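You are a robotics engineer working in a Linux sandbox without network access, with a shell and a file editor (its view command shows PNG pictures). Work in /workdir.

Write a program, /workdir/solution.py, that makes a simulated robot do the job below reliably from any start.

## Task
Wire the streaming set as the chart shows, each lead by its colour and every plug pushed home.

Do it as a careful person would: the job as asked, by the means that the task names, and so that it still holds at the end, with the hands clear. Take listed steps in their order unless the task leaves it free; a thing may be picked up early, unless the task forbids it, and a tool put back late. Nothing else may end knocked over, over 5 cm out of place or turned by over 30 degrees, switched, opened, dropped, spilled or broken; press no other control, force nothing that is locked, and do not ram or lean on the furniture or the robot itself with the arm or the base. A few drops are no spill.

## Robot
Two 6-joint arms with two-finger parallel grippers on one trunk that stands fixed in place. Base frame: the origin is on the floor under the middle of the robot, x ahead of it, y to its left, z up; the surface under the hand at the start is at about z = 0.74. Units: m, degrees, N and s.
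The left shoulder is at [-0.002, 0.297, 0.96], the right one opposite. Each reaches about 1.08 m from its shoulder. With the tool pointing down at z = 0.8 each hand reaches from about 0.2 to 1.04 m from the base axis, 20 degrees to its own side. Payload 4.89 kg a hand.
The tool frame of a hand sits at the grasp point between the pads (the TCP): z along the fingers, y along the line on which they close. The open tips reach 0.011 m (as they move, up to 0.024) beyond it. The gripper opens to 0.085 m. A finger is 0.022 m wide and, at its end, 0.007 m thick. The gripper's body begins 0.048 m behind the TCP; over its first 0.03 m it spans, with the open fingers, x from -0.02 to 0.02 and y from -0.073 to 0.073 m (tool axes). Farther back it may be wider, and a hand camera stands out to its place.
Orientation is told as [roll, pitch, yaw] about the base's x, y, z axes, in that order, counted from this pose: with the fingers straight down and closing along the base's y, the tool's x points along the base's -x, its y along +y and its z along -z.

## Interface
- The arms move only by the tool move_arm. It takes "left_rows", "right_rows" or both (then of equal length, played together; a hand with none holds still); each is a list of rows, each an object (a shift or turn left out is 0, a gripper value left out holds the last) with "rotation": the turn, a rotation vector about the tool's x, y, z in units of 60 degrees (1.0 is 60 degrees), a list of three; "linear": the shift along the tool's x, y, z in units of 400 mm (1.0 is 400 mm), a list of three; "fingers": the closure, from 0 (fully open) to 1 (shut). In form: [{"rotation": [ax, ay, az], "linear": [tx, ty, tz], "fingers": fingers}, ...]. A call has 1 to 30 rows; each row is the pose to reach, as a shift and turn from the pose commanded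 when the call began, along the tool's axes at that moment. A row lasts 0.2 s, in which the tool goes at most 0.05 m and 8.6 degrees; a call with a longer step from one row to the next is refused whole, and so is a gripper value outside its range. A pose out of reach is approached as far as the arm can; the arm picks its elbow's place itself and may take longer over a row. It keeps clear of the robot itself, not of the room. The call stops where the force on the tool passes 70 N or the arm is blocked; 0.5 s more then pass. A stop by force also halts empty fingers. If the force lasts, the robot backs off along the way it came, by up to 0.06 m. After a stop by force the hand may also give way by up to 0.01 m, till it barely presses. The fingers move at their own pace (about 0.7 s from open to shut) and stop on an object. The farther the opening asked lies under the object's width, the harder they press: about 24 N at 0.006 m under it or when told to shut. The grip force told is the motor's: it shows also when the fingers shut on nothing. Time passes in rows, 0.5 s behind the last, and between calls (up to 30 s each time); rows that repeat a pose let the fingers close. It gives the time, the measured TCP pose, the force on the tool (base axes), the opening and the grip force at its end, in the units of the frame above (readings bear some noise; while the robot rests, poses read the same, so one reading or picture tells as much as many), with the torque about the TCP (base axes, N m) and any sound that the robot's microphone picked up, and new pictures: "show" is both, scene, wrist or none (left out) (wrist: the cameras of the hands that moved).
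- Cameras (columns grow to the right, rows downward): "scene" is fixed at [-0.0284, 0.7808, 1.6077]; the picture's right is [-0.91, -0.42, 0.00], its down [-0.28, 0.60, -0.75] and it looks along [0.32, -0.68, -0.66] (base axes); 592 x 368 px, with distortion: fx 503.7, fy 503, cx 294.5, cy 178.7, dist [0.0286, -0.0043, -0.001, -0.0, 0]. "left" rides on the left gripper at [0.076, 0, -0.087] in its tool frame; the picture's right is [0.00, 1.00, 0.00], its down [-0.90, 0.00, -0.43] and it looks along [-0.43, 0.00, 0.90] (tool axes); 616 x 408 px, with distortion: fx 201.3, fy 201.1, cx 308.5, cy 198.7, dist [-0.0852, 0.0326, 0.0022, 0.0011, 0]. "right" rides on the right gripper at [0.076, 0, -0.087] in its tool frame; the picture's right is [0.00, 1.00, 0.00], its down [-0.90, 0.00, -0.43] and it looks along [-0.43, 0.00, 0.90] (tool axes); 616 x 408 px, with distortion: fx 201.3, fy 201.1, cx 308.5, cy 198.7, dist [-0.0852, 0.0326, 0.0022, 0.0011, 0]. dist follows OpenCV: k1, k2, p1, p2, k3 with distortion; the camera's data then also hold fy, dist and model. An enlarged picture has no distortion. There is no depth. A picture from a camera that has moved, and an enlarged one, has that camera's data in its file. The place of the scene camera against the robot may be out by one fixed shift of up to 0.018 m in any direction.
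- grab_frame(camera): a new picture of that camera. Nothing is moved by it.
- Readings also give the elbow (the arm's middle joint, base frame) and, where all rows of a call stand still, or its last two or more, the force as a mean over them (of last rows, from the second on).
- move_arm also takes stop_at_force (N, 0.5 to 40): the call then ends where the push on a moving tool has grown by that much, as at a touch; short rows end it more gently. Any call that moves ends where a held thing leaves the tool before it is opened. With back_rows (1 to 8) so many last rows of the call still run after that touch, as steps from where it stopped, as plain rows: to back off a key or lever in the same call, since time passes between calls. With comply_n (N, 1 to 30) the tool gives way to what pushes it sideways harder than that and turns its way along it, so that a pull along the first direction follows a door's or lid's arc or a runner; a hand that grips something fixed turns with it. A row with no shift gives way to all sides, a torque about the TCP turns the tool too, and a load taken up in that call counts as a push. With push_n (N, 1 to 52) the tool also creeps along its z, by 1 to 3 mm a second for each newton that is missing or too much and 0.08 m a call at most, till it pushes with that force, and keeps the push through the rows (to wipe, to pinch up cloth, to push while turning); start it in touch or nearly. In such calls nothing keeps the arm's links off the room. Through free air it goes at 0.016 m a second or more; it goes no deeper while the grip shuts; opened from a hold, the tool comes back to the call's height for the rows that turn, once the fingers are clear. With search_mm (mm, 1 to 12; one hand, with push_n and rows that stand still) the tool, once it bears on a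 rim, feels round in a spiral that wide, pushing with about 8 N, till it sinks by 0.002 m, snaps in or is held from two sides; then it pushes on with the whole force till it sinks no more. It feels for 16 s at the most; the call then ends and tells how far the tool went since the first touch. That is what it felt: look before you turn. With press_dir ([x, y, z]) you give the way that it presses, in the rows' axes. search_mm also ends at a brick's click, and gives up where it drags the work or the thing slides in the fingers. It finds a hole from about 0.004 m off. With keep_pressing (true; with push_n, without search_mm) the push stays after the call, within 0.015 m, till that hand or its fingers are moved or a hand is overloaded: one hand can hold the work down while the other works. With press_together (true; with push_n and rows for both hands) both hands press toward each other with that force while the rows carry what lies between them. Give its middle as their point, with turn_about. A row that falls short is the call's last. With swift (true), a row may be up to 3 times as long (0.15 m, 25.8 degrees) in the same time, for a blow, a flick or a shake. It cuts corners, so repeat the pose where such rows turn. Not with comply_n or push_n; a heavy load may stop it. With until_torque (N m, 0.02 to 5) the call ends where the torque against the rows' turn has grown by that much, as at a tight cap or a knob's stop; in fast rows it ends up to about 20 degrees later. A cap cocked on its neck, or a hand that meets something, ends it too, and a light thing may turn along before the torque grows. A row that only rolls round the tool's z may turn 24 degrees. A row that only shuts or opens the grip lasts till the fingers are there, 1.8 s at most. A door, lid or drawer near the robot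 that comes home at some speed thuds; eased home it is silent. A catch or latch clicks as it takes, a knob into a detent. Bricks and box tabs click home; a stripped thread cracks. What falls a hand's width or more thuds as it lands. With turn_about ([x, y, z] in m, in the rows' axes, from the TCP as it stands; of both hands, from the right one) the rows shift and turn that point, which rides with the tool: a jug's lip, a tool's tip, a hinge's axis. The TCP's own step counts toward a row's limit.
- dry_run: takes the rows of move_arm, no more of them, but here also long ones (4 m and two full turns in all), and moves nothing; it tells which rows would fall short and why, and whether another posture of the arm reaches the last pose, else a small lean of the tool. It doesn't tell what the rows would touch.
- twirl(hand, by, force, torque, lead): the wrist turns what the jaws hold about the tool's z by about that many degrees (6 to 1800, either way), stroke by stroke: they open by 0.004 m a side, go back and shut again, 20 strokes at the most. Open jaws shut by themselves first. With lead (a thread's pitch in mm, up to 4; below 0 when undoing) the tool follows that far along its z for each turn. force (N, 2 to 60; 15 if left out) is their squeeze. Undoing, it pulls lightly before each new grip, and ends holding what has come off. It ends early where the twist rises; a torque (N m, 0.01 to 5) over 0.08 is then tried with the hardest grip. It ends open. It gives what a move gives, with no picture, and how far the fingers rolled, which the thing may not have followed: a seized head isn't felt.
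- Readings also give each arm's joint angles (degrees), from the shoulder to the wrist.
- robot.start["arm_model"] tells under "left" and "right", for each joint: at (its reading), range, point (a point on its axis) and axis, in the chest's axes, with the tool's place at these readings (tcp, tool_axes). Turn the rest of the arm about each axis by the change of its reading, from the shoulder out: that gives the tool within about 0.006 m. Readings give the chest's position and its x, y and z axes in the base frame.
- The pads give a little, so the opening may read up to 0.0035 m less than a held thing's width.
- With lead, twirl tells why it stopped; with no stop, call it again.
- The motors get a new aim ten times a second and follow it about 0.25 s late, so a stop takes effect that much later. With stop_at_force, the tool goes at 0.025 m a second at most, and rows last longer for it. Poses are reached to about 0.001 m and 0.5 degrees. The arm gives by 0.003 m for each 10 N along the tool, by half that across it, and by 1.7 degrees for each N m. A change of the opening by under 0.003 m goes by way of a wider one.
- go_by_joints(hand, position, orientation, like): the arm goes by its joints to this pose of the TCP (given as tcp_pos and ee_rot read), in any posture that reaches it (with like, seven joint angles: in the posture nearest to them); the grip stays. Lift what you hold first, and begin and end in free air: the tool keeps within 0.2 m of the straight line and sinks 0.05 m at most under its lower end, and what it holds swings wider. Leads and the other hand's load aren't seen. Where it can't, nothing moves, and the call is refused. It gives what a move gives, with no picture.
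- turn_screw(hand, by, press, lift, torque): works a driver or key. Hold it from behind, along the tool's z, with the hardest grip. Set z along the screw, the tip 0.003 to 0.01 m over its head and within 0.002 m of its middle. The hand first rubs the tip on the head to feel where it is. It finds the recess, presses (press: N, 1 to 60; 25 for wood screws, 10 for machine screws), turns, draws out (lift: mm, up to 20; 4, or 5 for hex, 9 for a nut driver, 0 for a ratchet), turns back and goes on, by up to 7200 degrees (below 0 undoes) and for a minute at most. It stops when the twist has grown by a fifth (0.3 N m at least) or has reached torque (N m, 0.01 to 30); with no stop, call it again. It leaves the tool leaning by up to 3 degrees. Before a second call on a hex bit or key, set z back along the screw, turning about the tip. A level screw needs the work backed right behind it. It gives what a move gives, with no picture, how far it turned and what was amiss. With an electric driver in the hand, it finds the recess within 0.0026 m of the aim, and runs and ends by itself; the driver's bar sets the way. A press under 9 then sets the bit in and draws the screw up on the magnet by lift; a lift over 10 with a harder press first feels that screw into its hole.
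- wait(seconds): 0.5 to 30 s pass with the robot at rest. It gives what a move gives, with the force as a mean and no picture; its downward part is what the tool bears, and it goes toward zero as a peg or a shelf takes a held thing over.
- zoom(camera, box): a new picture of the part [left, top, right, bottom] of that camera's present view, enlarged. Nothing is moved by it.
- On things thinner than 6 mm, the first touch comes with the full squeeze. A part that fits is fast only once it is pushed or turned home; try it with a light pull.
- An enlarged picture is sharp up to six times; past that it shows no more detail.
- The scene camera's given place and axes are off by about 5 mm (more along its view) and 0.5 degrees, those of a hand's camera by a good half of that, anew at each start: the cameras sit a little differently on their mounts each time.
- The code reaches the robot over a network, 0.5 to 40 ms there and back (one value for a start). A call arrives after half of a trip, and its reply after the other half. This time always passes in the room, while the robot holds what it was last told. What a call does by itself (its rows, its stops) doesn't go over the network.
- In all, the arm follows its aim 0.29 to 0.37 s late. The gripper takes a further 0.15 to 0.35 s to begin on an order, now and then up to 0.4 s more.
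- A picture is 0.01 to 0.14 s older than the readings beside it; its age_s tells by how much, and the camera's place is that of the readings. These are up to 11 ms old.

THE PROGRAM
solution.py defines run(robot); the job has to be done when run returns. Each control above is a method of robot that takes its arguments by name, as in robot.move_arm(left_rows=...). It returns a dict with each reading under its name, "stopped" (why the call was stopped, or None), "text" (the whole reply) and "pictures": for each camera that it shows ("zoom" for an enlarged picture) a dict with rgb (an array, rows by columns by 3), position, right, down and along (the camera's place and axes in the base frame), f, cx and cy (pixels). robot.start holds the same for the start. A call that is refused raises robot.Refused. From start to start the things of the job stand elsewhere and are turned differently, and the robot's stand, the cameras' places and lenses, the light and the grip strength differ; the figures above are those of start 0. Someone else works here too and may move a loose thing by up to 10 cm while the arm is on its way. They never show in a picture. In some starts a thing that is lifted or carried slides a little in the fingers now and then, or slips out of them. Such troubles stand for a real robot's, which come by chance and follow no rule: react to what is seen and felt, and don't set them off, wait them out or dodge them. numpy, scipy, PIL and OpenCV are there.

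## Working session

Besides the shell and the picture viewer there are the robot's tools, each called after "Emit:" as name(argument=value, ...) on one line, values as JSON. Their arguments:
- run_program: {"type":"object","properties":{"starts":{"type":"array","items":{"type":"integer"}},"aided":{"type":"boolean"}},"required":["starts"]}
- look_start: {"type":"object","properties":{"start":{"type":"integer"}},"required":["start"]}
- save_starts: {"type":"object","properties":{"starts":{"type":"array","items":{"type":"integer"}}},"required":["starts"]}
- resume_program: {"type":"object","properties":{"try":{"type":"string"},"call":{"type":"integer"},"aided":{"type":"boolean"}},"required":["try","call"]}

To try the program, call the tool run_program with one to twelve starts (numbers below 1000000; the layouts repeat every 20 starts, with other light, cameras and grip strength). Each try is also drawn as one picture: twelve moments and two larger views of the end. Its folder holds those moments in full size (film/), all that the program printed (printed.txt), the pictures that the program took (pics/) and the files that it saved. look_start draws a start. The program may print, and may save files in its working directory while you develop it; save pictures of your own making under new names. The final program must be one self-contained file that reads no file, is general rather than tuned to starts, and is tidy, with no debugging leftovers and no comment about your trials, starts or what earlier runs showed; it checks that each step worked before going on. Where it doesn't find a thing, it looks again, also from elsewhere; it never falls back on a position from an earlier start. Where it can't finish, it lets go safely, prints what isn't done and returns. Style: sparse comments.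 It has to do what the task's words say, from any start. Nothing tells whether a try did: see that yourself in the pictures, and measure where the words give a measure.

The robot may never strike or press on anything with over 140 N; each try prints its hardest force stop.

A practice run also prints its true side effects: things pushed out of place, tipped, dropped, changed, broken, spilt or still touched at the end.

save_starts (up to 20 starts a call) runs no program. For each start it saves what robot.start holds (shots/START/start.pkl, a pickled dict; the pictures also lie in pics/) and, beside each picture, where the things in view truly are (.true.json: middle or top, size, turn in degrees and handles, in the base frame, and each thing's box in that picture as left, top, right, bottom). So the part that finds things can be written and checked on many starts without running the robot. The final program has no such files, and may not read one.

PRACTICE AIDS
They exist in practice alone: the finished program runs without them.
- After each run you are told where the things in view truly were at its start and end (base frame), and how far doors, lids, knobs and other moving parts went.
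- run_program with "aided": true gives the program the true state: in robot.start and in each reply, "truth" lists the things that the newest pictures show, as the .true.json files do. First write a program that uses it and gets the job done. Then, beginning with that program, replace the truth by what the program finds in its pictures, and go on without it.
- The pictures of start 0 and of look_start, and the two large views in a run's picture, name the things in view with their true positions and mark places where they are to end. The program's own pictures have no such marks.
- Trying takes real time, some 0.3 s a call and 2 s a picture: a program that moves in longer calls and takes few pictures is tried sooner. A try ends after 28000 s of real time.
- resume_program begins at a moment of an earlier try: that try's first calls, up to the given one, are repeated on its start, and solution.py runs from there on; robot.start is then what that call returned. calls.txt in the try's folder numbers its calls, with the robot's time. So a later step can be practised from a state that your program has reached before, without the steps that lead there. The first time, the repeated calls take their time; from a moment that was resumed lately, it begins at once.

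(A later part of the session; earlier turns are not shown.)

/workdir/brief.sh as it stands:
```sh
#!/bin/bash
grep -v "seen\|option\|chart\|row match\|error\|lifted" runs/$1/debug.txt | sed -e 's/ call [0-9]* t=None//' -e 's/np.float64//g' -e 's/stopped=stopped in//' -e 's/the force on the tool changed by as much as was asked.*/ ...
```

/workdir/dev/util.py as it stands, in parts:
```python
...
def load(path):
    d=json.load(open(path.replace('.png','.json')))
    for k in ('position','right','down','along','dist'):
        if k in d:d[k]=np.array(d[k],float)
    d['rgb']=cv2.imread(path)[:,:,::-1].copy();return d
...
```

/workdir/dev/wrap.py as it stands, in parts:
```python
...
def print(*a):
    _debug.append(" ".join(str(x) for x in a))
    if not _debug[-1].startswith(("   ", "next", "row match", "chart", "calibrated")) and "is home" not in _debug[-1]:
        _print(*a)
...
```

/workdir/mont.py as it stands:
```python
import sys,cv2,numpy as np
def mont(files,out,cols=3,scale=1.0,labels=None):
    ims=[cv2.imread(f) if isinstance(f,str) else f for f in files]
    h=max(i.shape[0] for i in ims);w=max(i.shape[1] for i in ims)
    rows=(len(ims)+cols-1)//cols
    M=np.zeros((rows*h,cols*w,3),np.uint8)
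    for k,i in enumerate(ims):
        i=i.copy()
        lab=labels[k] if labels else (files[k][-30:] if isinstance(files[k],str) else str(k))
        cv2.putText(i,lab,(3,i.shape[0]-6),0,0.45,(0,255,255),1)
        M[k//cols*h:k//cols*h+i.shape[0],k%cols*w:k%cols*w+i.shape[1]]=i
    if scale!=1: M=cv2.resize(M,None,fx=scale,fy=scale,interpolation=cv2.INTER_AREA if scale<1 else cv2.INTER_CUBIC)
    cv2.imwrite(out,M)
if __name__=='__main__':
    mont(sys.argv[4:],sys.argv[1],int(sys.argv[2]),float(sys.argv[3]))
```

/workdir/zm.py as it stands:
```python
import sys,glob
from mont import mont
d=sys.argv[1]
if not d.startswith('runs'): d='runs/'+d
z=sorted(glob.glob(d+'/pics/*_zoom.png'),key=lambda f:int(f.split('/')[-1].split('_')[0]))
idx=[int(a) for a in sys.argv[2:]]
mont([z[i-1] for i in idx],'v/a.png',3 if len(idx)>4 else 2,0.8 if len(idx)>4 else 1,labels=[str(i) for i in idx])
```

Emit:
run_program(starts=[7,10,12,18], aided=true)

```text
start 7: the program ran to its end; ended at 394 s after 233 calls; force stops 0; side effects: none; picture: runs/011_start7/film.png
truly, at the start (base frame, m): red lead middle [0.435, -0.153, 0.743]; red plug middle [0.438, 0.056, 0.748], turned 117.0 degrees; red plug middle [0.432, -0.362, 0.748], turned 106.0 degrees; green lead middle [0.237, -0.135, 0.743]; green plug middle [0.249, -0.343, 0.748], turned 110.0 degrees; blue lead middle [0.37, -0.092, 0.743]; blue plug middle [0.349, 0.116, 0.748], turned 102.0 degrees; blue plug middle [0.391, -0.3, 0.748], turned 128.0 degrees; yellow lead middle [0.332, -0.191, 0.743]; yellow plug middle [0.315, 0.018, 0.748], turned 100.0 degrees; yellow plug middle [0.35, -0.399, 0.748], turned 122.0 degrees; keycap box middle [0.495, -0.485, 0.748], turned -90.0 degrees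; blue mailer left lid wing middle [0.498, -0.6, 0.741], turned to 0.0 degrees (shut 90.0, open 0.0); leaflet middle [0.754, -0.71, 0.873], turned -90.0 degrees; yellow keycap middle [0.47, 0.215, 0.746], turned -90.0 degrees; blue mailer left back ear middle [0.419, -0.591, 0.741], turned to 0.0 degrees (shut 90.0, open 0.0)
truly, at the end (base frame, m): red lead middle [0.361, 0.005, 0.759]; red plug middle [0.464, 0.113, 0.78], turned -86.0 degrees; red plug middle [0.464, -0.092, 0.78], turned -156.0 degrees; green lead middle [0.346, -0.005, 0.761]; green plug middle [0.461, 0.033, 0.78], turned 48.0 degrees; green plug middle [0.463, -0.046, 0.78], turned 90.0 degrees; blue lead middle [0.347, -0.231, 0.76]; blue plug middle [0.462, -0.184, 0.78], turned -63.0 degrees; blue plug middle [0.461, -0.263, 0.78], turned 91.0 degrees; yellow lead middle [0.358, -0.245, 0.76]; yellow plug middle [0.463, -0.138, 0.78], turned -42.0 degrees; yellow plug middle [0.461, -0.343, 0.78], turned 109.0 degrees
truly, parts that move: blue mailer left lid wing turns from 90 (shut) to 0 (open) degrees: 0 at the start, 0 to 0 on the way, 0 at the end; blue mailer left back ear turns from 90 (shut) to 0 (open) degrees: 0 at the start, 0 to 0 on the way, 0 at the end; blue mailer left inner wall turns from 90 (shut) to 0 (open) degrees: -0 at the start, -0 to -0 on the way, -0 at the end; blue mailer left wall top turns from 90 (shut) to 0 (open) degrees: -0 at the start, -0 to -0 on the way, -0 at the end; blue mailer left outer wall turns from 90 (shut) to 0 (open) degrees: -0 at the start, -0 to -0 on the way, -0 at the end; blue mailer left front ear turns from 90 (shut) to 0 (open) degrees: -0 at the start, -0 to -0 on the way, -0 at the end

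start 10: the program ran to its end; ended at 401 s after 233 calls; force stops 0; side effects: none; picture: runs/011_start10/film.png
truly, at the start (base frame, m): red lead middle [0.437, -0.076, 0.743]; red plug middle [0.437, 0.133, 0.748], turned 118.0 degrees; red plug middle [0.437, -0.285, 0.748], turned 107.0 degrees; green lead middle [0.352, 0.03, 0.743]; green plug middle [0.356, 0.239, 0.748], turned 55.0 degrees; green plug middle [0.328, -0.177, 0.748], turned 107.0 degrees; blue lead middle [0.519, -0.047, 0.743]; blue plug middle [0.534, 0.161, 0.748], turned 92.0 degrees; blue plug middle [0.504, -0.256, 0.748], turned 118.0 degrees; yellow lead middle [0.364, -0.115, 0.743]; yellow plug middle [0.337, 0.092, 0.748], turned 104.0 degrees; yellow plug middle [0.373, -0.324, 0.748], turned -120.0 degrees; blue keycap middle [0.52, 0.265, 0.746], turned -90.0 degrees; yellow keycap middle [0.57, 0.265, 0.746], turned -90.0 degrees; purple keycap middle [0.47, 0.265, 0.746], turned -90.0 degrees; orange keycap middle [0.52, 0.315, 0.746], turned -90.0 degrees
truly, at the end (base frame, m): red lead middle [0.46, 0.071, 0.762]; red plug middle [0.561, 0.163, 0.78], turned 77.0 degrees; red plug middle [0.557, -0.042, 0.78], turned 52.0 degrees; green lead middle [0.447, 0.042, 0.761]; green plug middle [0.562, 0.083, 0.78], turned 73.0 degrees; green plug middle [0.564, 0.004, 0.78], turned -136.0 degrees; blue lead middle [0.449, -0.171, 0.76]; blue plug middle [0.564, -0.134, 0.78], turned -53.0 degrees; blue plug middle [0.564, -0.213, 0.78], turned -88.0 degrees; yellow lead middle [0.454, -0.197, 0.764]; yellow plug middle [0.554, -0.088, 0.78], turned -21.0 degrees; yellow plug middle [0.563, -0.293, 0.78], turned -126.0 degrees
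truly, parts that move: blue mailer left inner wall turns from 90 (shut) to 0 (open) degrees: -0 at the start, -0 to -0 on the way, -0 at the end; blue mailer left wall top turns from 90 (shut) to 0 (open) degrees: -0 at the start, -0 to -0 on the way, -0 at the end; blue mailer left back ear turns from 90 (shut) to 0 (open) degrees: 0 at the start, 0 to 0 on the way, 0 at the end; blue mailer left outer wall turns from 90 (shut) to 0 (open) degrees: -0 at the start, -0 to -0 on the way, -0 at the end; blue mailer left front ear turns from 90 (shut) to 0 (open) degrees: -0 at the start, -0 to -0 on the way, -0 at the end

start 12: the program ran to its end; ended at 392 s after 233 calls; force stops 0; side effects: none; picture: runs/011_start12/film.png
truly, at the start (base frame, m): red lead middle [0.537, -0.039, 0.743]; red plug middle [0.535, 0.17, 0.748], turned 119.0 degrees; red plug middle [0.539, -0.248, 0.748], turned 107.0 degrees; green lead middle [0.349, -0.067, 0.743]; green plug middle [0.34, 0.142, 0.748], turned 103.0 degrees; green plug middle [0.359, -0.276, 0.748], turned 109.0 degrees; blue lead middle [0.468, -0.113, 0.743]; blue plug middle [0.464, 0.096, 0.748], turned 97.0 degrees; blue plug middle [0.473, -0.322, 0.748], turned 123.0 degrees; yellow lead middle [0.421, -0.092, 0.743]; yellow plug middle [0.415, 0.117, 0.748], turned 97.0 degrees; yellow plug middle [0.426, -0.301, 0.748], turned 119.0 degrees; keycap box middle [0.595, -0.435, 0.748], turned -90.0 degrees; yellow keycap middle [0.57, 0.265, 0.746], turned -90.0 degrees; blue keycap middle [0.52, 0.265, 0.746], turned -90.0 degrees; silver knob middle [0.625, 0.29, 0.748], turned -90.0 degrees
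truly, at the end (base frame, m): red lead middle [0.477, 0.059, 0.791]; red plug middle [0.563, 0.163, 0.78], turned -88.0 degrees; red plug middle [0.56, -0.042, 0.78], turned 90.0 degrees; green lead middle [0.446, 0.039, 0.762]; green plug middle [0.564, 0.083, 0.78], turned -85.0 degrees; green plug middle [0.561, 0.004, 0.78], turned -159.0 degrees; blue lead middle [0.449, -0.182, 0.76]; blue plug middle [0.563, -0.134, 0.78], turned 50.0 degrees; blue plug middle [0.564, -0.213, 0.78], turned -96.0 degrees; yellow lead middle [0.457, -0.196, 0.765]; yellow plug middle [0.563, -0.088, 0.78], turned 36.0 degrees; yellow plug middle [0.562, -0.293, 0.78], turned 137.0 degrees
truly, parts that move: blue mailer left inner wall turns from 90 (shut) to 0 (open) degrees: -0 at the start, -0 to -0 on the way, -0 at the end; blue mailer left wall top turns from 90 (shut) to 0 (open) degrees: -0 at the start, -0 to -0 on the way, -0 at the end; blue mailer left back ear turns from 90 (shut) to 0 (open) degrees: 0 at the start, 0 to 0 on the way, 0 at the end; blue mailer left outer wall turns from 90 (shut) to 0 (open) degrees: -0 at the start, -0 to -0 on the way, -0 at the end

start 18: the program ran to its end; ended at 166 s after 97 calls; force stops 0; side effects: green lead a is still touched; picture: runs/011_start18/film.png
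truly, at the start (base frame, m): red lead middle [0.437, 0.036, 0.743]; red plug middle [0.435, 0.245, 0.748], turned 119.0 degrees; red plug middle [0.439, -0.173, 0.748], turned 107.0 degrees; green lead middle [0.349, -0.019, 0.743]; green plug middle [0.362, 0.189, 0.748], turned 97.0 degrees; green plug middle [0.336, -0.228, 0.748], turned 103.0 degrees; blue lead middle [0.499, 0.033, 0.743]; blue plug middle [0.509, 0.242, 0.748], turned 93.0 degrees; blue plug middle [0.489, -0.175, 0.748], turned 119.0 degrees; yellow lead middle [0.377, 0.096, 0.743]; yellow plug middle [0.37, 0.305, 0.748], turned 97.0 degrees; yellow plug middle [0.385, -0.112, 0.748], turned 120.0 degrees; silver knob middle [0.625, 0.44, 0.748], turned -90.0 degrees; yellow keycap middle [0.57, 0.415, 0.746], turned -90.0 degrees; red keycap middle [0.57, 0.465, 0.746], turned -90.0 degrees; blue keycap middle [0.52, 0.415, 0.746], turned -90.0 degrees
truly, at the end (base frame, m): red lead middle [0.437, 0.036, 0.743]; red plug middle [0.435, 0.245, 0.748], turned 123.0 degrees; red plug middle [0.439, -0.173, 0.748], turned 108.0 degrees; green lead middle [0.346, -0.037, 0.743]; green plug middle [0.368, 0.171, 0.748], turned -10.0 degrees; green plug middle [0.336, -0.245, 0.748], turned 98.0 degrees; blue lead middle [0.449, -0.031, 0.76]; blue plug middle [0.563, 0.016, 0.78], turned -58.0 degrees; blue plug middle [0.563, -0.063, 0.78], turned -177.0 degrees; yellow lead middle [0.43, -0.02, 0.757]; yellow plug middle [0.386, 0.179, 0.748], turned 177.0 degrees; yellow plug middle [0.563, -0.143, 0.78], turned 179.0 degrees; purple keycap middle [0.47, 0.415, 0.746], turned -90.0 degrees; blue keycap middle [0.52, 0.415, 0.746], turned -90.0 degrees; yellow keycap middle [0.57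, 0.415, 0.746], turned -90.0 degrees; green keycap middle [0.47, 0.465, 0.746], turned -90.0 degrees
truly, parts that move: blue mailer left inner wall turns from 90 (shut) to 0 (open) degrees: -0 at the start, -0 to -0 on the way, -0 at the end; blue mailer left wall top turns from 90 (shut) to 0 (open) degrees: -0 at the start, -0 to -0 on the way, -0 at the end; blue mailer left back ear turns from 90 (shut) to 0 (open) degrees: 0 at the start, 0 to 0 on the way, 0 at the end; blue mailer left outer wall turns from 90 (shut) to 0 (open) degrees: -0 at the start, -0 to -0 on the way, -0 at the end; blue mailer left front ear turns from 90 (shut) to 0 (open) degrees: -0 at the start, -0 to -0 on the way, -0 at the end
Traceback (most recent call last):
  File "solution.py", line 937, in run
    _run(Rec())
    ~~~~^^^^^^^
  File "solution.py", line 882, in run
    held = job.pick(plug); hand = job.hand
  File "solution.py", line 736, in pick
    raise Failed("the fingers met something")
<run_path>.Failed: the fingers met something
```

```bash
cd /workdir; for s in 7 10 12; do echo; grep -v "zoom\|seen\|grasp\|gripped\|held\|sank\|calib" runs/011_start$s/debug.txt | sed -e 's/array//g' -e 's/stopped in row/S/' -e 's/the force on the tool changed.*got//' | cut -c1-150; done
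```

```text
row match 6.8253427
   [call 14 stopped=None ["right hand out of reach, approached as far as the arm can: row 4 (row 4: the arm would meet the robot's body; short by 0.00
next: blue 6 plain
   sighted [-0.0796 -0.176 ] -84 1.3
    stage [-0.2 -0.2 -0.1] None [(([-0.122,  0.187,  0.009]), 90), (([-0.077, -0.148,  0.063]), 90)]
   push False [-17.18   3.95   3.01]
next: blue 5 high
   sighted [-0.1248  0.1724] 80 1.31
    high [0.1 0.8 0.1] None [(([-0.127, -0.099,  0.202]), 92), (([-0.009, -0.147,  0.041]), 90)]
    stage [ 0.1  0.8 -0.2] None [(([-0.076, -0.068,  0.063]), 92), (([-0.009, -0.147,  0.041]), 90)]
   push False [-20.86   3.99   2.98]
next: yellow 7 plain
   sighted [-0.1205 -0.274 ] -85 1.26
    stage [ 0.6  0.2 -0.1] None [(([-0.152,  0.105,  0.009]), 90), (([-0.079, -0.228,  0.064]), 90)]
   push False [-19.64   4.36   3.11]
next: yellow 4 plain
   sighted [-0.1546  0.0844] 84 1.27
    stage [0.4 0.4 0. ] None [(([-0.079, -0.022,  0.063]), 92), (([-0.01 , -0.227,  0.041]), 90)]
   push True [-14.81   2.09   2.77]
next: red 0 lay
   sighted [-0.032  0.161] 90 1.25
    pull [-0.3  0.5 -0.7] None [(([-0.142,  0.292,  0.122]), 91), (([-0.057, -0.09 ,  0.008]), 90)]
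    z30 [-0.7 -0.6 -1.3] None [(([-0.169,  0.26 ,  0.3  ]), 90), (([-0.098,  0.009,  0.016]), 67)]
    z44 [ 0.  -0.7 -0.5] None [(([-0.194,  0.133,  0.442]), 91), (([-0.186,  0.063,  0.074]), 5)]
    z36 [ 0.3  0.4 -0.5] None [(([-0.193,  0.13 ,  0.362]), 90), (([-0.169,  0.027,  0.028]), 41)]
    z25 [ 0.  -0.6  0.6] None [(([-0.198,  0.189,  0.251]), 90), (([-0.2  ,  0.052,  0.008]), 88)]
    z14 [0.1 0.8 0. ] None [(([-0.151,  0.225,  0.141]), 91), (([-0.192,  0.05 ,  0.009]), 80)]
    stage [ 0.9  0.1 -0.2] None [(([-0.077,  0.23 ,  0.064]), 91), (([-0.187,  0.022,  0.008]), 90)]
   push True [-15.05  -0.5    2.7 ]
next: red 3 plain
   sighted [-0.197   0.0226] -49 1.32
    stage [ 0.1 -0.5 -0.1] None [(([-0.006,  0.227,  0.04 ]), 89), (([-0.079,  0.023,  0.062]), 90)]
   push True [-22.29  -0.26   3.25]
next: green 1 lay
   sighted [-0.246   0.1795] 93 1.3
    pull [-0.3  0.6 -1.5] None [(([-0.247,  0.291,  0.12 ]), 90), (([-0.229, -0.102,  0.008]), 90)]
    z30 [-0.2  0.  -0.5] None [(([-0.169,  0.261,  0.3  ]), 89), (([-0.205,  0.027,  0.012]), 74)]
    z44 [-0.7 -0.2 -0.8] None [(([-0.193,  0.08 ,  0.44 ]), 89), (([-0.177, -0.001,  0.074]), 2)]
    z36 [ 0.9 -0.3 -0.8] None [(([-0.194,  0.08 ,  0.36 ]), 90), (([-0.172, -0.019,  0.027]), 43)]
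    z25 [-0.2  0.3  0.3] None [(([-0.197,  0.107,  0.249]), 90), (([-0.196, -0.022,  0.008]), 86)]
    z14 [-0.3 -0.4 -0.1] None [(([-0.15 ,  0.146,  0.139]), 88), (([-0.193, -0.025,  0.008]), 90)]
    stage [-0.4 -0.1  0.9] None [(([-0.08 ,  0.147,  0.06 ]), 87), (([-0.193, -0.064,  0.008]), 90)]
   push False [-19.63  -2.09   1.81]
next: green 2 high
   sighted [-0.2014 -0.0602] -24 1.28
    high [ 0.1  0.6 -0.7] None [(([-0.009,  0.147,  0.04 ]), 89), (([-0.131,  0.099,  0.2  ]), 90)]
    stage [-0.4  0.  -0.3] None [(([-0.009,  0.147,  0.04 ]), 90), (([-0.078,  0.068,  0.063]), 90)]
   push True [-18.28  -0.27   3.84]

row match 7.741457
next: blue 6 plain
   sighted [-0.0645 -0.1815] -93 1.3
    stage [-0.7  0.8 -0.8] None [(([-0.055,  0.167,  0.009]), 90), (([-0.076, -0.148,  0.062]), 90)]
   push True [-18.42   2.12   2.14]
next: blue 5 high
   sighted [-0.0601  0.1589] 59 1.32
    high [-1.1  0.1  0.7] None [(([-0.128, -0.098,  0.199]), 90), (([-0.006, -0.148,  0.041]), 90)]
    stage [0.2 0.  0.3] None [(([-0.078, -0.069,  0.064]), 90), (([-0.006, -0.148,  0.041]), 90)]
   push True [-19.53   2.02   2.16]
next: yellow 7 plain
   sighted [-0.196  -0.2495] -90 1.29
    stage [ 0.1  0.5 -0.5] None [(([-0.23 ,  0.1  ,  0.009]), 90), (([-0.077, -0.228,  0.063]), 90)]
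   push True [-17.62   2.23   0.61]
next: yellow 4 plain
   sighted [-0.232   0.0762] 102 1.23
    stage [0.  0.2 0.3] None [(([-0.089, -0.022,  0.063]), 90), (([-0.007, -0.228,  0.041]), 89)]
   push False [-11.43   2.31   2.09]
next: red 0 lay
   sighted [-0.1326  0.1891] 90 1.28
    pull [-0.3 -0.6 -0.5] None [(([-0.14 ,  0.29 ,  0.121]), 90), (([-0.135, -0.104,  0.008]), 90)]
    z30 [ 0.2 -0.1  0.2] None [(([-0.17 ,  0.261,  0.301]), 90), (([-0.139, -0.039,  0.027]), 43)]
    z44 [ 0.1 -0.8 -1. ] None [(([-0.191,  0.129,  0.442]), 90), (([-0.175,  0.052,  0.074]), 3)]
    z36 [ 0.8 -0.4 -0.6] None [(([-0.192,  0.13 ,  0.362]), 90), (([-0.17 ,  0.027,  0.029]), 39)]
    z25 [-0.2  0.8 -0.4] None [(([-0.198,  0.185,  0.252]), 90), (([-0.198,  0.041,  0.009]), 81)]
    z14 [0.  0.1 0.2] None [(([-0.151,  0.225,  0.141]), 90), (([-0.198,  0.041,  0.009]), 81)]
    stage [ 1.1  0.2 -0.4] None [(([-0.08 ,  0.227,  0.062]), 90), (([-0.198,  0.041,  0.009]), 81)]
   push False [-18.34  -3.76   1.88]
next: red 3 plain
   sighted [-0.2042  0.0371] 35 1.25
    stage [-0.1 -0.4 -0.2] None [(([-0.009,  0.227,  0.04 ]), 89), (([-0.077,  0.023,  0.062]), 80)]
   push False [-24.69   0.56  -7.08]
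next: green 1 lay
   sighted [-0.2135  0.294 ] 90 1.31
    pull [ 0.4 -0.9 -0.1] None [(([-0.211,  0.293,  0.12 ]), 90), (([-0.239, -0.099,  0.008]), 90)]
    z30 [ 0.   1.1 -0.4] None [(([-0.169,  0.263,  0.301]), 90), (([-0.212,  0.014,  0.014]), 70)]
    z44 [ 0.9 -0.4 -0.7] None [(([-0.192,  0.083,  0.44 ]), 90), (([-0.177, -0.01 ,  0.075]), 2)]
    z36 [ 0.3 -0.4  0.3] None [(([-0.192,  0.082,  0.359]), 90), (([-0.172, -0.019,  0.028]), 40)]
    z25 [ 0.7  0.5 -0.8] None [(([-0.196,  0.11 ,  0.249]), 90), (([-0.196, -0.01 ,  0.008]), 88)]
    z14 [-0.4  0.8 -0.8] None [(([-0.149,  0.145,  0.141]), 90), (([-0.19 , -0.013,  0.008]), 90)]
    stage [0.4 0.3 0.9] None [(([-0.08 ,  0.146,  0.062]), 90), (([-0.205, -0.048,  0.008]), 90)]
   push False [-17.3   -4.17   2.53]
next: green 2 high
   sighted [-0.2189 -0.0529] -58 1.31
    high [-0.7  0.   0.1] None [(([-0.008,  0.147,  0.04 ]), 89), (([-0.127,  0.098,  0.201]), 90)]
    stage [-0.1 -0.5 -0.7] None [(([-0.008,  0.147,  0.04 ]), 90), (([-0.077,  0.07 ,  0.062]), 90)]
   push True [-16.43  -0.22   3.18]

row match 7.533921
next: blue 6 plain
   sighted [-0.097  -0.2485] -89 1.31
    stage [0.3 0.1 0.3] None [(([-0.106,  0.157,  0.009]), 90), (([-0.078, -0.148,  0.063]), 90)]
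   push True [-18.13   1.72   3.26]
next: blue 5 high
   sighted [-0.1071  0.1495] 82 1.29
    high [-1.2  0.2 -0.1] None [(([-0.13 , -0.099,  0.201]), 90), (([-0.006, -0.149,  0.041]), 90)]
    stage [-0.6  1.1 -0.3] None [(([-0.08 , -0.069,  0.062]), 90), (([-0.006, -0.149,  0.041]), 90)]
   push True [-18.47   2.4    2.57]
next: yellow 7 plain
   sighted [-0.1435 -0.227 ] -90 1.26
    stage [-0.6  0.2 -1.2] None [(([-0.162,  0.101,  0.009]), 90), (([-0.076, -0.229,  0.064]), 90)]
   push False [-20.73   5.59   2.53]
next: yellow 4 plain
   sighted [-0.1665  0.082 ] 85 1.3
    stage [-0.3  0.  -0.5] None [(([-0.076, -0.024,  0.063]), 90), (([-0.008, -0.229,  0.041]), 89)]
   push True [-18.49   0.99   2.31]
next: red 0 lay
   sighted [-0.0349  0.2252] 91 1.28
    pull [-0.1  0.3  0.1] None [(([-0.141,  0.29 ,  0.121]), 90), (([-0.044, -0.089,  0.008]), 90)]
    z30 [ 0.3 -0.4 -0.3] None [(([-0.171,  0.263,  0.302]), 91), (([-0.094,  0.016,  0.016]), 67)]
    z44 [ 0.5 -0.1 -0.2] None [(([-0.195,  0.133,  0.441]), 91), (([-0.19 ,  0.064,  0.072]), 5)]
    z36 [-1.1 -0.1 -0.8] None [(([-0.191,  0.131,  0.362]), 91), (([-0.164,  0.018,  0.03 ]), 35)]
    z25 [ 0.5 -0.2  0.1] None [(([-0.196,  0.187,  0.252]), 90), (([-0.19 ,  0.05 ,  0.009]), 82)]
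    z14 [ 0.5 -0.2 -0.4] None [(([-0.15 ,  0.227,  0.139]), 91), (([-0.19 ,  0.05 ,  0.009]), 82)]
    stage [-0.5 -0.4 -0.2] None [(([-0.078,  0.229,  0.063]), 91), (([-0.19 ,  0.05 ,  0.009]), 82)]
   push True [-15.28  -1.03   2.88]
next: red 3 plain
   sighted [-0.1977  0.0476] -52 1.31
    stage [-0.4  0.1  0.4] None [(([-0.006,  0.228,  0.04 ]), 89), (([-0.077,  0.022,  0.062]), 90)]
   push False [-20.66  -3.21   2.99]
next: green 1 lay
   sighted [-0.1369  0.1644] 47 1.18
   [call 179 stopped=S 4 (right hand):  []]
    pull [ 1.7 -3.8 -1.2] S 4 (right hand):  [(([-0.133,  0.217,  0.075]), 90), (([-0.21 , -0.177,  0.008]), 90)]
   [call 182 stopped=S 2 (right hand):  []]
    z30 [ 4.2 -5.2 -1.2] S 2 (right hand):  [(([-0.132,  0.218,  0.085]), 90), (([-0.21 , -0.175,  0.008]), 90)]
   [call 185 stopped=S 2 (right hand):  []]
    z44 [ 4.4 -2.6 -3. ] S 2 (right hand):  [(([-0.132,  0.213,  0.095]), 90), (([-0.21 , -0.175,  0.008]), 90)]
   [call 188 stopped=S 1 (right hand):  []]
    z36 [ 5.4 -1.9 -4.3] S 1 (right hand):  [(([-0.132,  0.21 ,  0.099]), 90), (([-0.21 , -0.175,  0.008]), 90)]
   [call 191 stopped=S 1 (right hand):  []]
    z25 [ 5.9 -1.5 -5.6] S 1 (right hand):  [(([-0.132,  0.21 ,  0.1  ]), 90), (([-0.21 , -0.175,  0.008]), 90)]
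   [call 194 stopped=S 2 (right hand):  []]
    z14 [ 5.2 -0.3 -3.9] S 2 (right hand):  [(([-0.13 ,  0.204,  0.103]), 90), (([-0.21 , -0.176,  0.008]), 90)]
    stage [-1.1 -1.1  0.3] None [(([-0.078,  0.148,  0.063]), 90), (([-0.209, -0.179,  0.008]), 90)]
   push True [-17.53  -4.99   3.64]
next: green 2 high
   sighted [-0.2081 -0.1577] -100 1.31
    high [ 0.2 -0.1  0.7] None [(([-0.005,  0.148,  0.04 ]), 90), (([-0.126,  0.099,  0.198]), 90)]
    stage [ 1.3  0.  -0.4] None [(([-0.005,  0.148,  0.04 ]), 90), (([-0.078,  0.069,  0.064]), 90)]
   push False [-19.17  -1.49   3.68]
```

View /workdir/runs/011_start12/film.png

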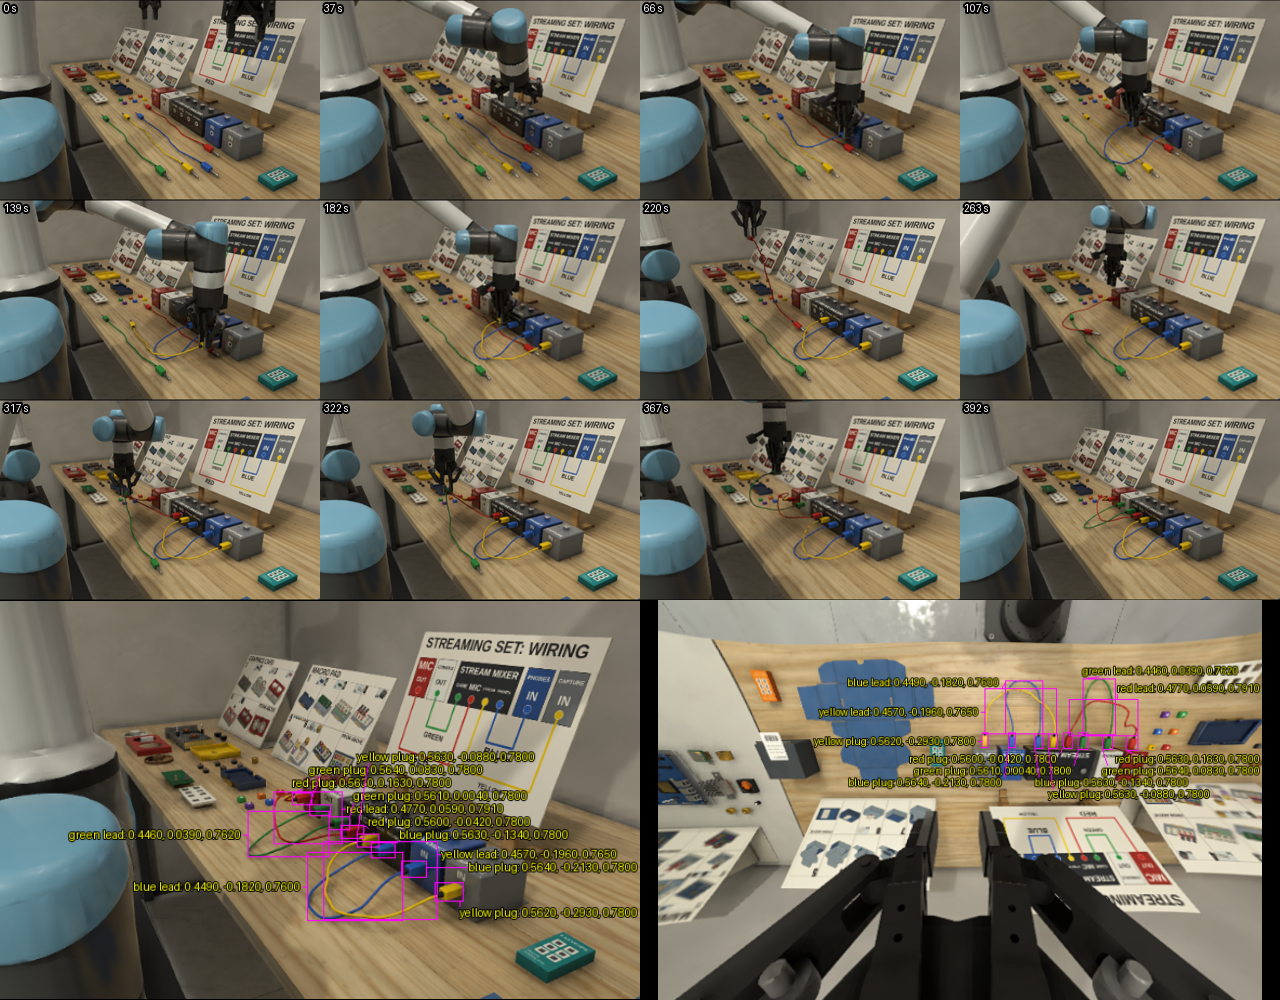

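```bash
cd /workdir && python3 - <<'EOF'
import pickle,numpy as np
np.set_printoptions(suppress=True,precision=1,linewidth=200)
for st,face in ((7,0.4704),(10,0.57)):
  s,l=pickle.load(open(f'runs/011_start{st}/log.pkl','rb'))
  for i,(n,kw,r) in enumerate(l):
    if kw.get('search_mm'):
        side='left' if 'left_rows' in kw else 'right'
        print(st,i,end=' ')
        for j in (i-1,i,i+1):
            r=l[j][2];print('| x %.1f z %.1f'%((r[side+'_tcp_pos'][0]-face)*1000,(r[side+'_tcp_pos'][2]-0.78)*1000),np.array(r[side+'_force']),r[side+'_ee_rot'][1],r.get('heard'),end='')
        print()
EOF
grep -n "zoom\|next" runs/011_start12/debug.txt | sed -n 38,58p | tr '\n' ' '; grep -n "zoom\|next" runs/011_start18/debug.txt | tail -8 | tr '\n' ' '
```

```text
7 41 | x -53.1 z 18.1 [-0.3 -0.1 -0.2] 0.2 None| x -24.8 z 19.9 [ 4.2  0.6 -1.2] 1.2 None| x -19.9 z 20.1 [-15.7   3.3   3.1] 1.9 None
7 64 | x -52.9 z 18.0 [-0.7  0.9 -0.2] -0.1 None| x -21.1 z 19.2 [ 0.5  0.7 -0.7] 3.8 None| x -20.4 z 19.6 [-20.8   2.8   3.5] 4.4 None
7 84 | x -51.4 z 17.6 [-0.2  0.6 -0.7] -0.1 None| x -25.6 z 18.6 [ 1.7 -0.3 -0.4] 1.3 None| x -19.7 z 18.7 [-18.8   4.2   3.7] 1.9 None
7 104 | x -52.4 z 20.6 [ 0.5 -0.8 -0.1] 0.0 None| x -24.5 z 20.0 [ 5.3 -1.3 -2.4] 3.0 None| x -17.5 z 20.4 [-13.7   3.1   2.7] 3.7 snap
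7 143 | x -53.7 z 25.4 [-0.7 -0.1 -0.9] -0.2 None| x -26.3 z 26.6 [-1.  -1.1 -0.3] 4.6 None| x -15.5 z 25.8 [-14.6  -0.1   1.7] 5.4 snap
7 163 | x -52.7 z 19.1 [ 0.3 -1.2 -0.2] -0.1 None| x -27.4 z 19.9 [-1.9 -1.1 -1.3] 2.1 None| x -16.9 z 19.4 [-22.1  -0.5   2.5] 2.8 snap
7 201 | x -53.2 z 19.3 [-0.4  0.2 -0.9] -0.1 None| x -29.2 z 20.9 [-2.  -0.1 -1. ] 0.5 None| x -19.2 z 19.9 [-18.5  -1.8   2.5] 1.3 None
7 224 | x -52.4 z 20.2 [-1.   0.2  0.3] 0.1 None| x -27.8 z 21.1 [-2.5 -0.6 -0.8] 2.2 None| x -18.0 z 20.6 [-16.8   0.8   3.7] 2.8 snap
10 41 | x -54.4 z 17.4 [-0.7 -0.3 -1.1] 0.3 None| x -26.8 z 19.1 [-1.7 -1.3  1.1] 1.6 None| x -18.9 z 18.6 [-17.2   2.6   2.1] 2.2 snap
10 64 | x -52.5 z 20.2 [-0.2 -0.3  1. ] 0.1 None| x -27.3 z 20.5 [-2.3  0.9 -0.2] 2.0 None| x -16.9 z 20.0 [-19.9   1.8   1.8] 2.6 snap
10 84 | x -51.8 z 17.7 [-0.7 -0.2 -0.1] 0.0 None| x -26.9 z 18.2 [-3.1  0.  -1.3] 2.0 None| x -16.7 z 17.8 [-17.2   1.7   1.1] 2.5 snap
10 104 | x -52.5 z 19.2 [-0.2  0.4 -0.6] 0.2 None| x -16.3 z 20.9 [-1.  -0.8 -0.2] 2.4 None| x -16.2 z 21.0 [-12.7   2.2   1.4] 2.6 None
10 143 | x -52.6 z 18.1 [-0.1  0.5  0.1] 0.1 None| x -25.8 z 18.3 [-2.2 -1.3 -1.6] 1.9 None| x -18.2 z 17.9 [-17.   -3.9   2.6] 2.5 None
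10 163 | x -54.2 z 20.4 [ 0.  -0.3 -0.7] -0.1 None| x -38.3 z 24.2 [-1.1 -0.4  0.3] 0.5 None| x -21.4 z 18.3 [-22.6   0.4  -6.8] 2.0 None
10 201 | x -54.7 z 18.8 [-0.1  0.4 -0.6] 0.0 None| x -29.1 z 19.5 [-1.   0.  -0.2] 1.9 None| x -19.5 z 19.0 [-16.2  -3.7   2.3] 2.5 None
10 224 | x -53.5 z 17.9 [ 0.1 -0.8  0.2] 0.5 None| x -29.3 z 19.0 [-1.6 -0.8 -0.2] 1.8 None| x -18.7 z 18.5 [-15.6   0.    2.9] 2.3 snap
125:   [zoom 33 call 150 t=None] 126:   [zoom 34 call 151 t=None] 134:next: red 3 plain 135:   [zoom 35 call 153 t=None] 140:   [zoom 36 call 162 t=None] 144:   [zoom 37 call 170 t=None] 145:   [zoom 38 call 171 t=None] 151:next: green 1 lay 152:   [zoom 39 call 173 t=None] 169:   [zoom 40 call 200 t=None] 173:   [zoom 41 call 208 t=None] 174:   [zoom 42 call 209 t=None] 179:next: green 2 high 180:   [zoom 43 call 211 t=None] 186:   [zoom 44 call 223 t=None] 190:   [zoom 45 call 231 t=None] 191:   [zoom 46 call 232 t=None] 65:   [zoom 22 call 72 t=None] 75:next: yellow 7 plain 76:   [zoom 23 call 74 t=None] 81:   [zoom 24 call 83 t=None] 85:   [zoom 25 call 91 t=None] 86:   [zoom 26 call 92 t=None] 96:next: yellow 4 plain 97:   [zoom 27 call 94 t=None] 
```

```bash
cd /workdir && grep -A3 "sighted \[-0.2318" runs/009_start10/debug.txt; python3 zm.py 011_start12 33 34 35 37 38 39; cp v/a.png v/b.png;  python3 zm.py 011_start18 25 26 27; python3 - <<'EOF'
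import cv2,numpy as np
a=cv2.imread('/workdir/v/b.png');b=cv2.imread('/workdir/v/a.png')
b=np.hstack([b[:411],b[411:,:616]]);b=cv2.resize(b,(a.shape[1],329))
cv2.imwrite('/workdir/v/a.png',np.vstack([a,b]))
EOF
```

```text
   sighted [-0.2318  0.0746] 107 1.26
   grasp Grasp(cost=0.0, tilt=0, slide=0, height=0.0047)
   gripped 0.0163 [ 0.0042  0.     -0.0213] [ 0.0011 -0.0011  0.0001  0.0911  0.4     0.1   ] [0.25 0.49 0.94]
   lifted 0.0163 [ 0.5 -0.1 -0.3]
```

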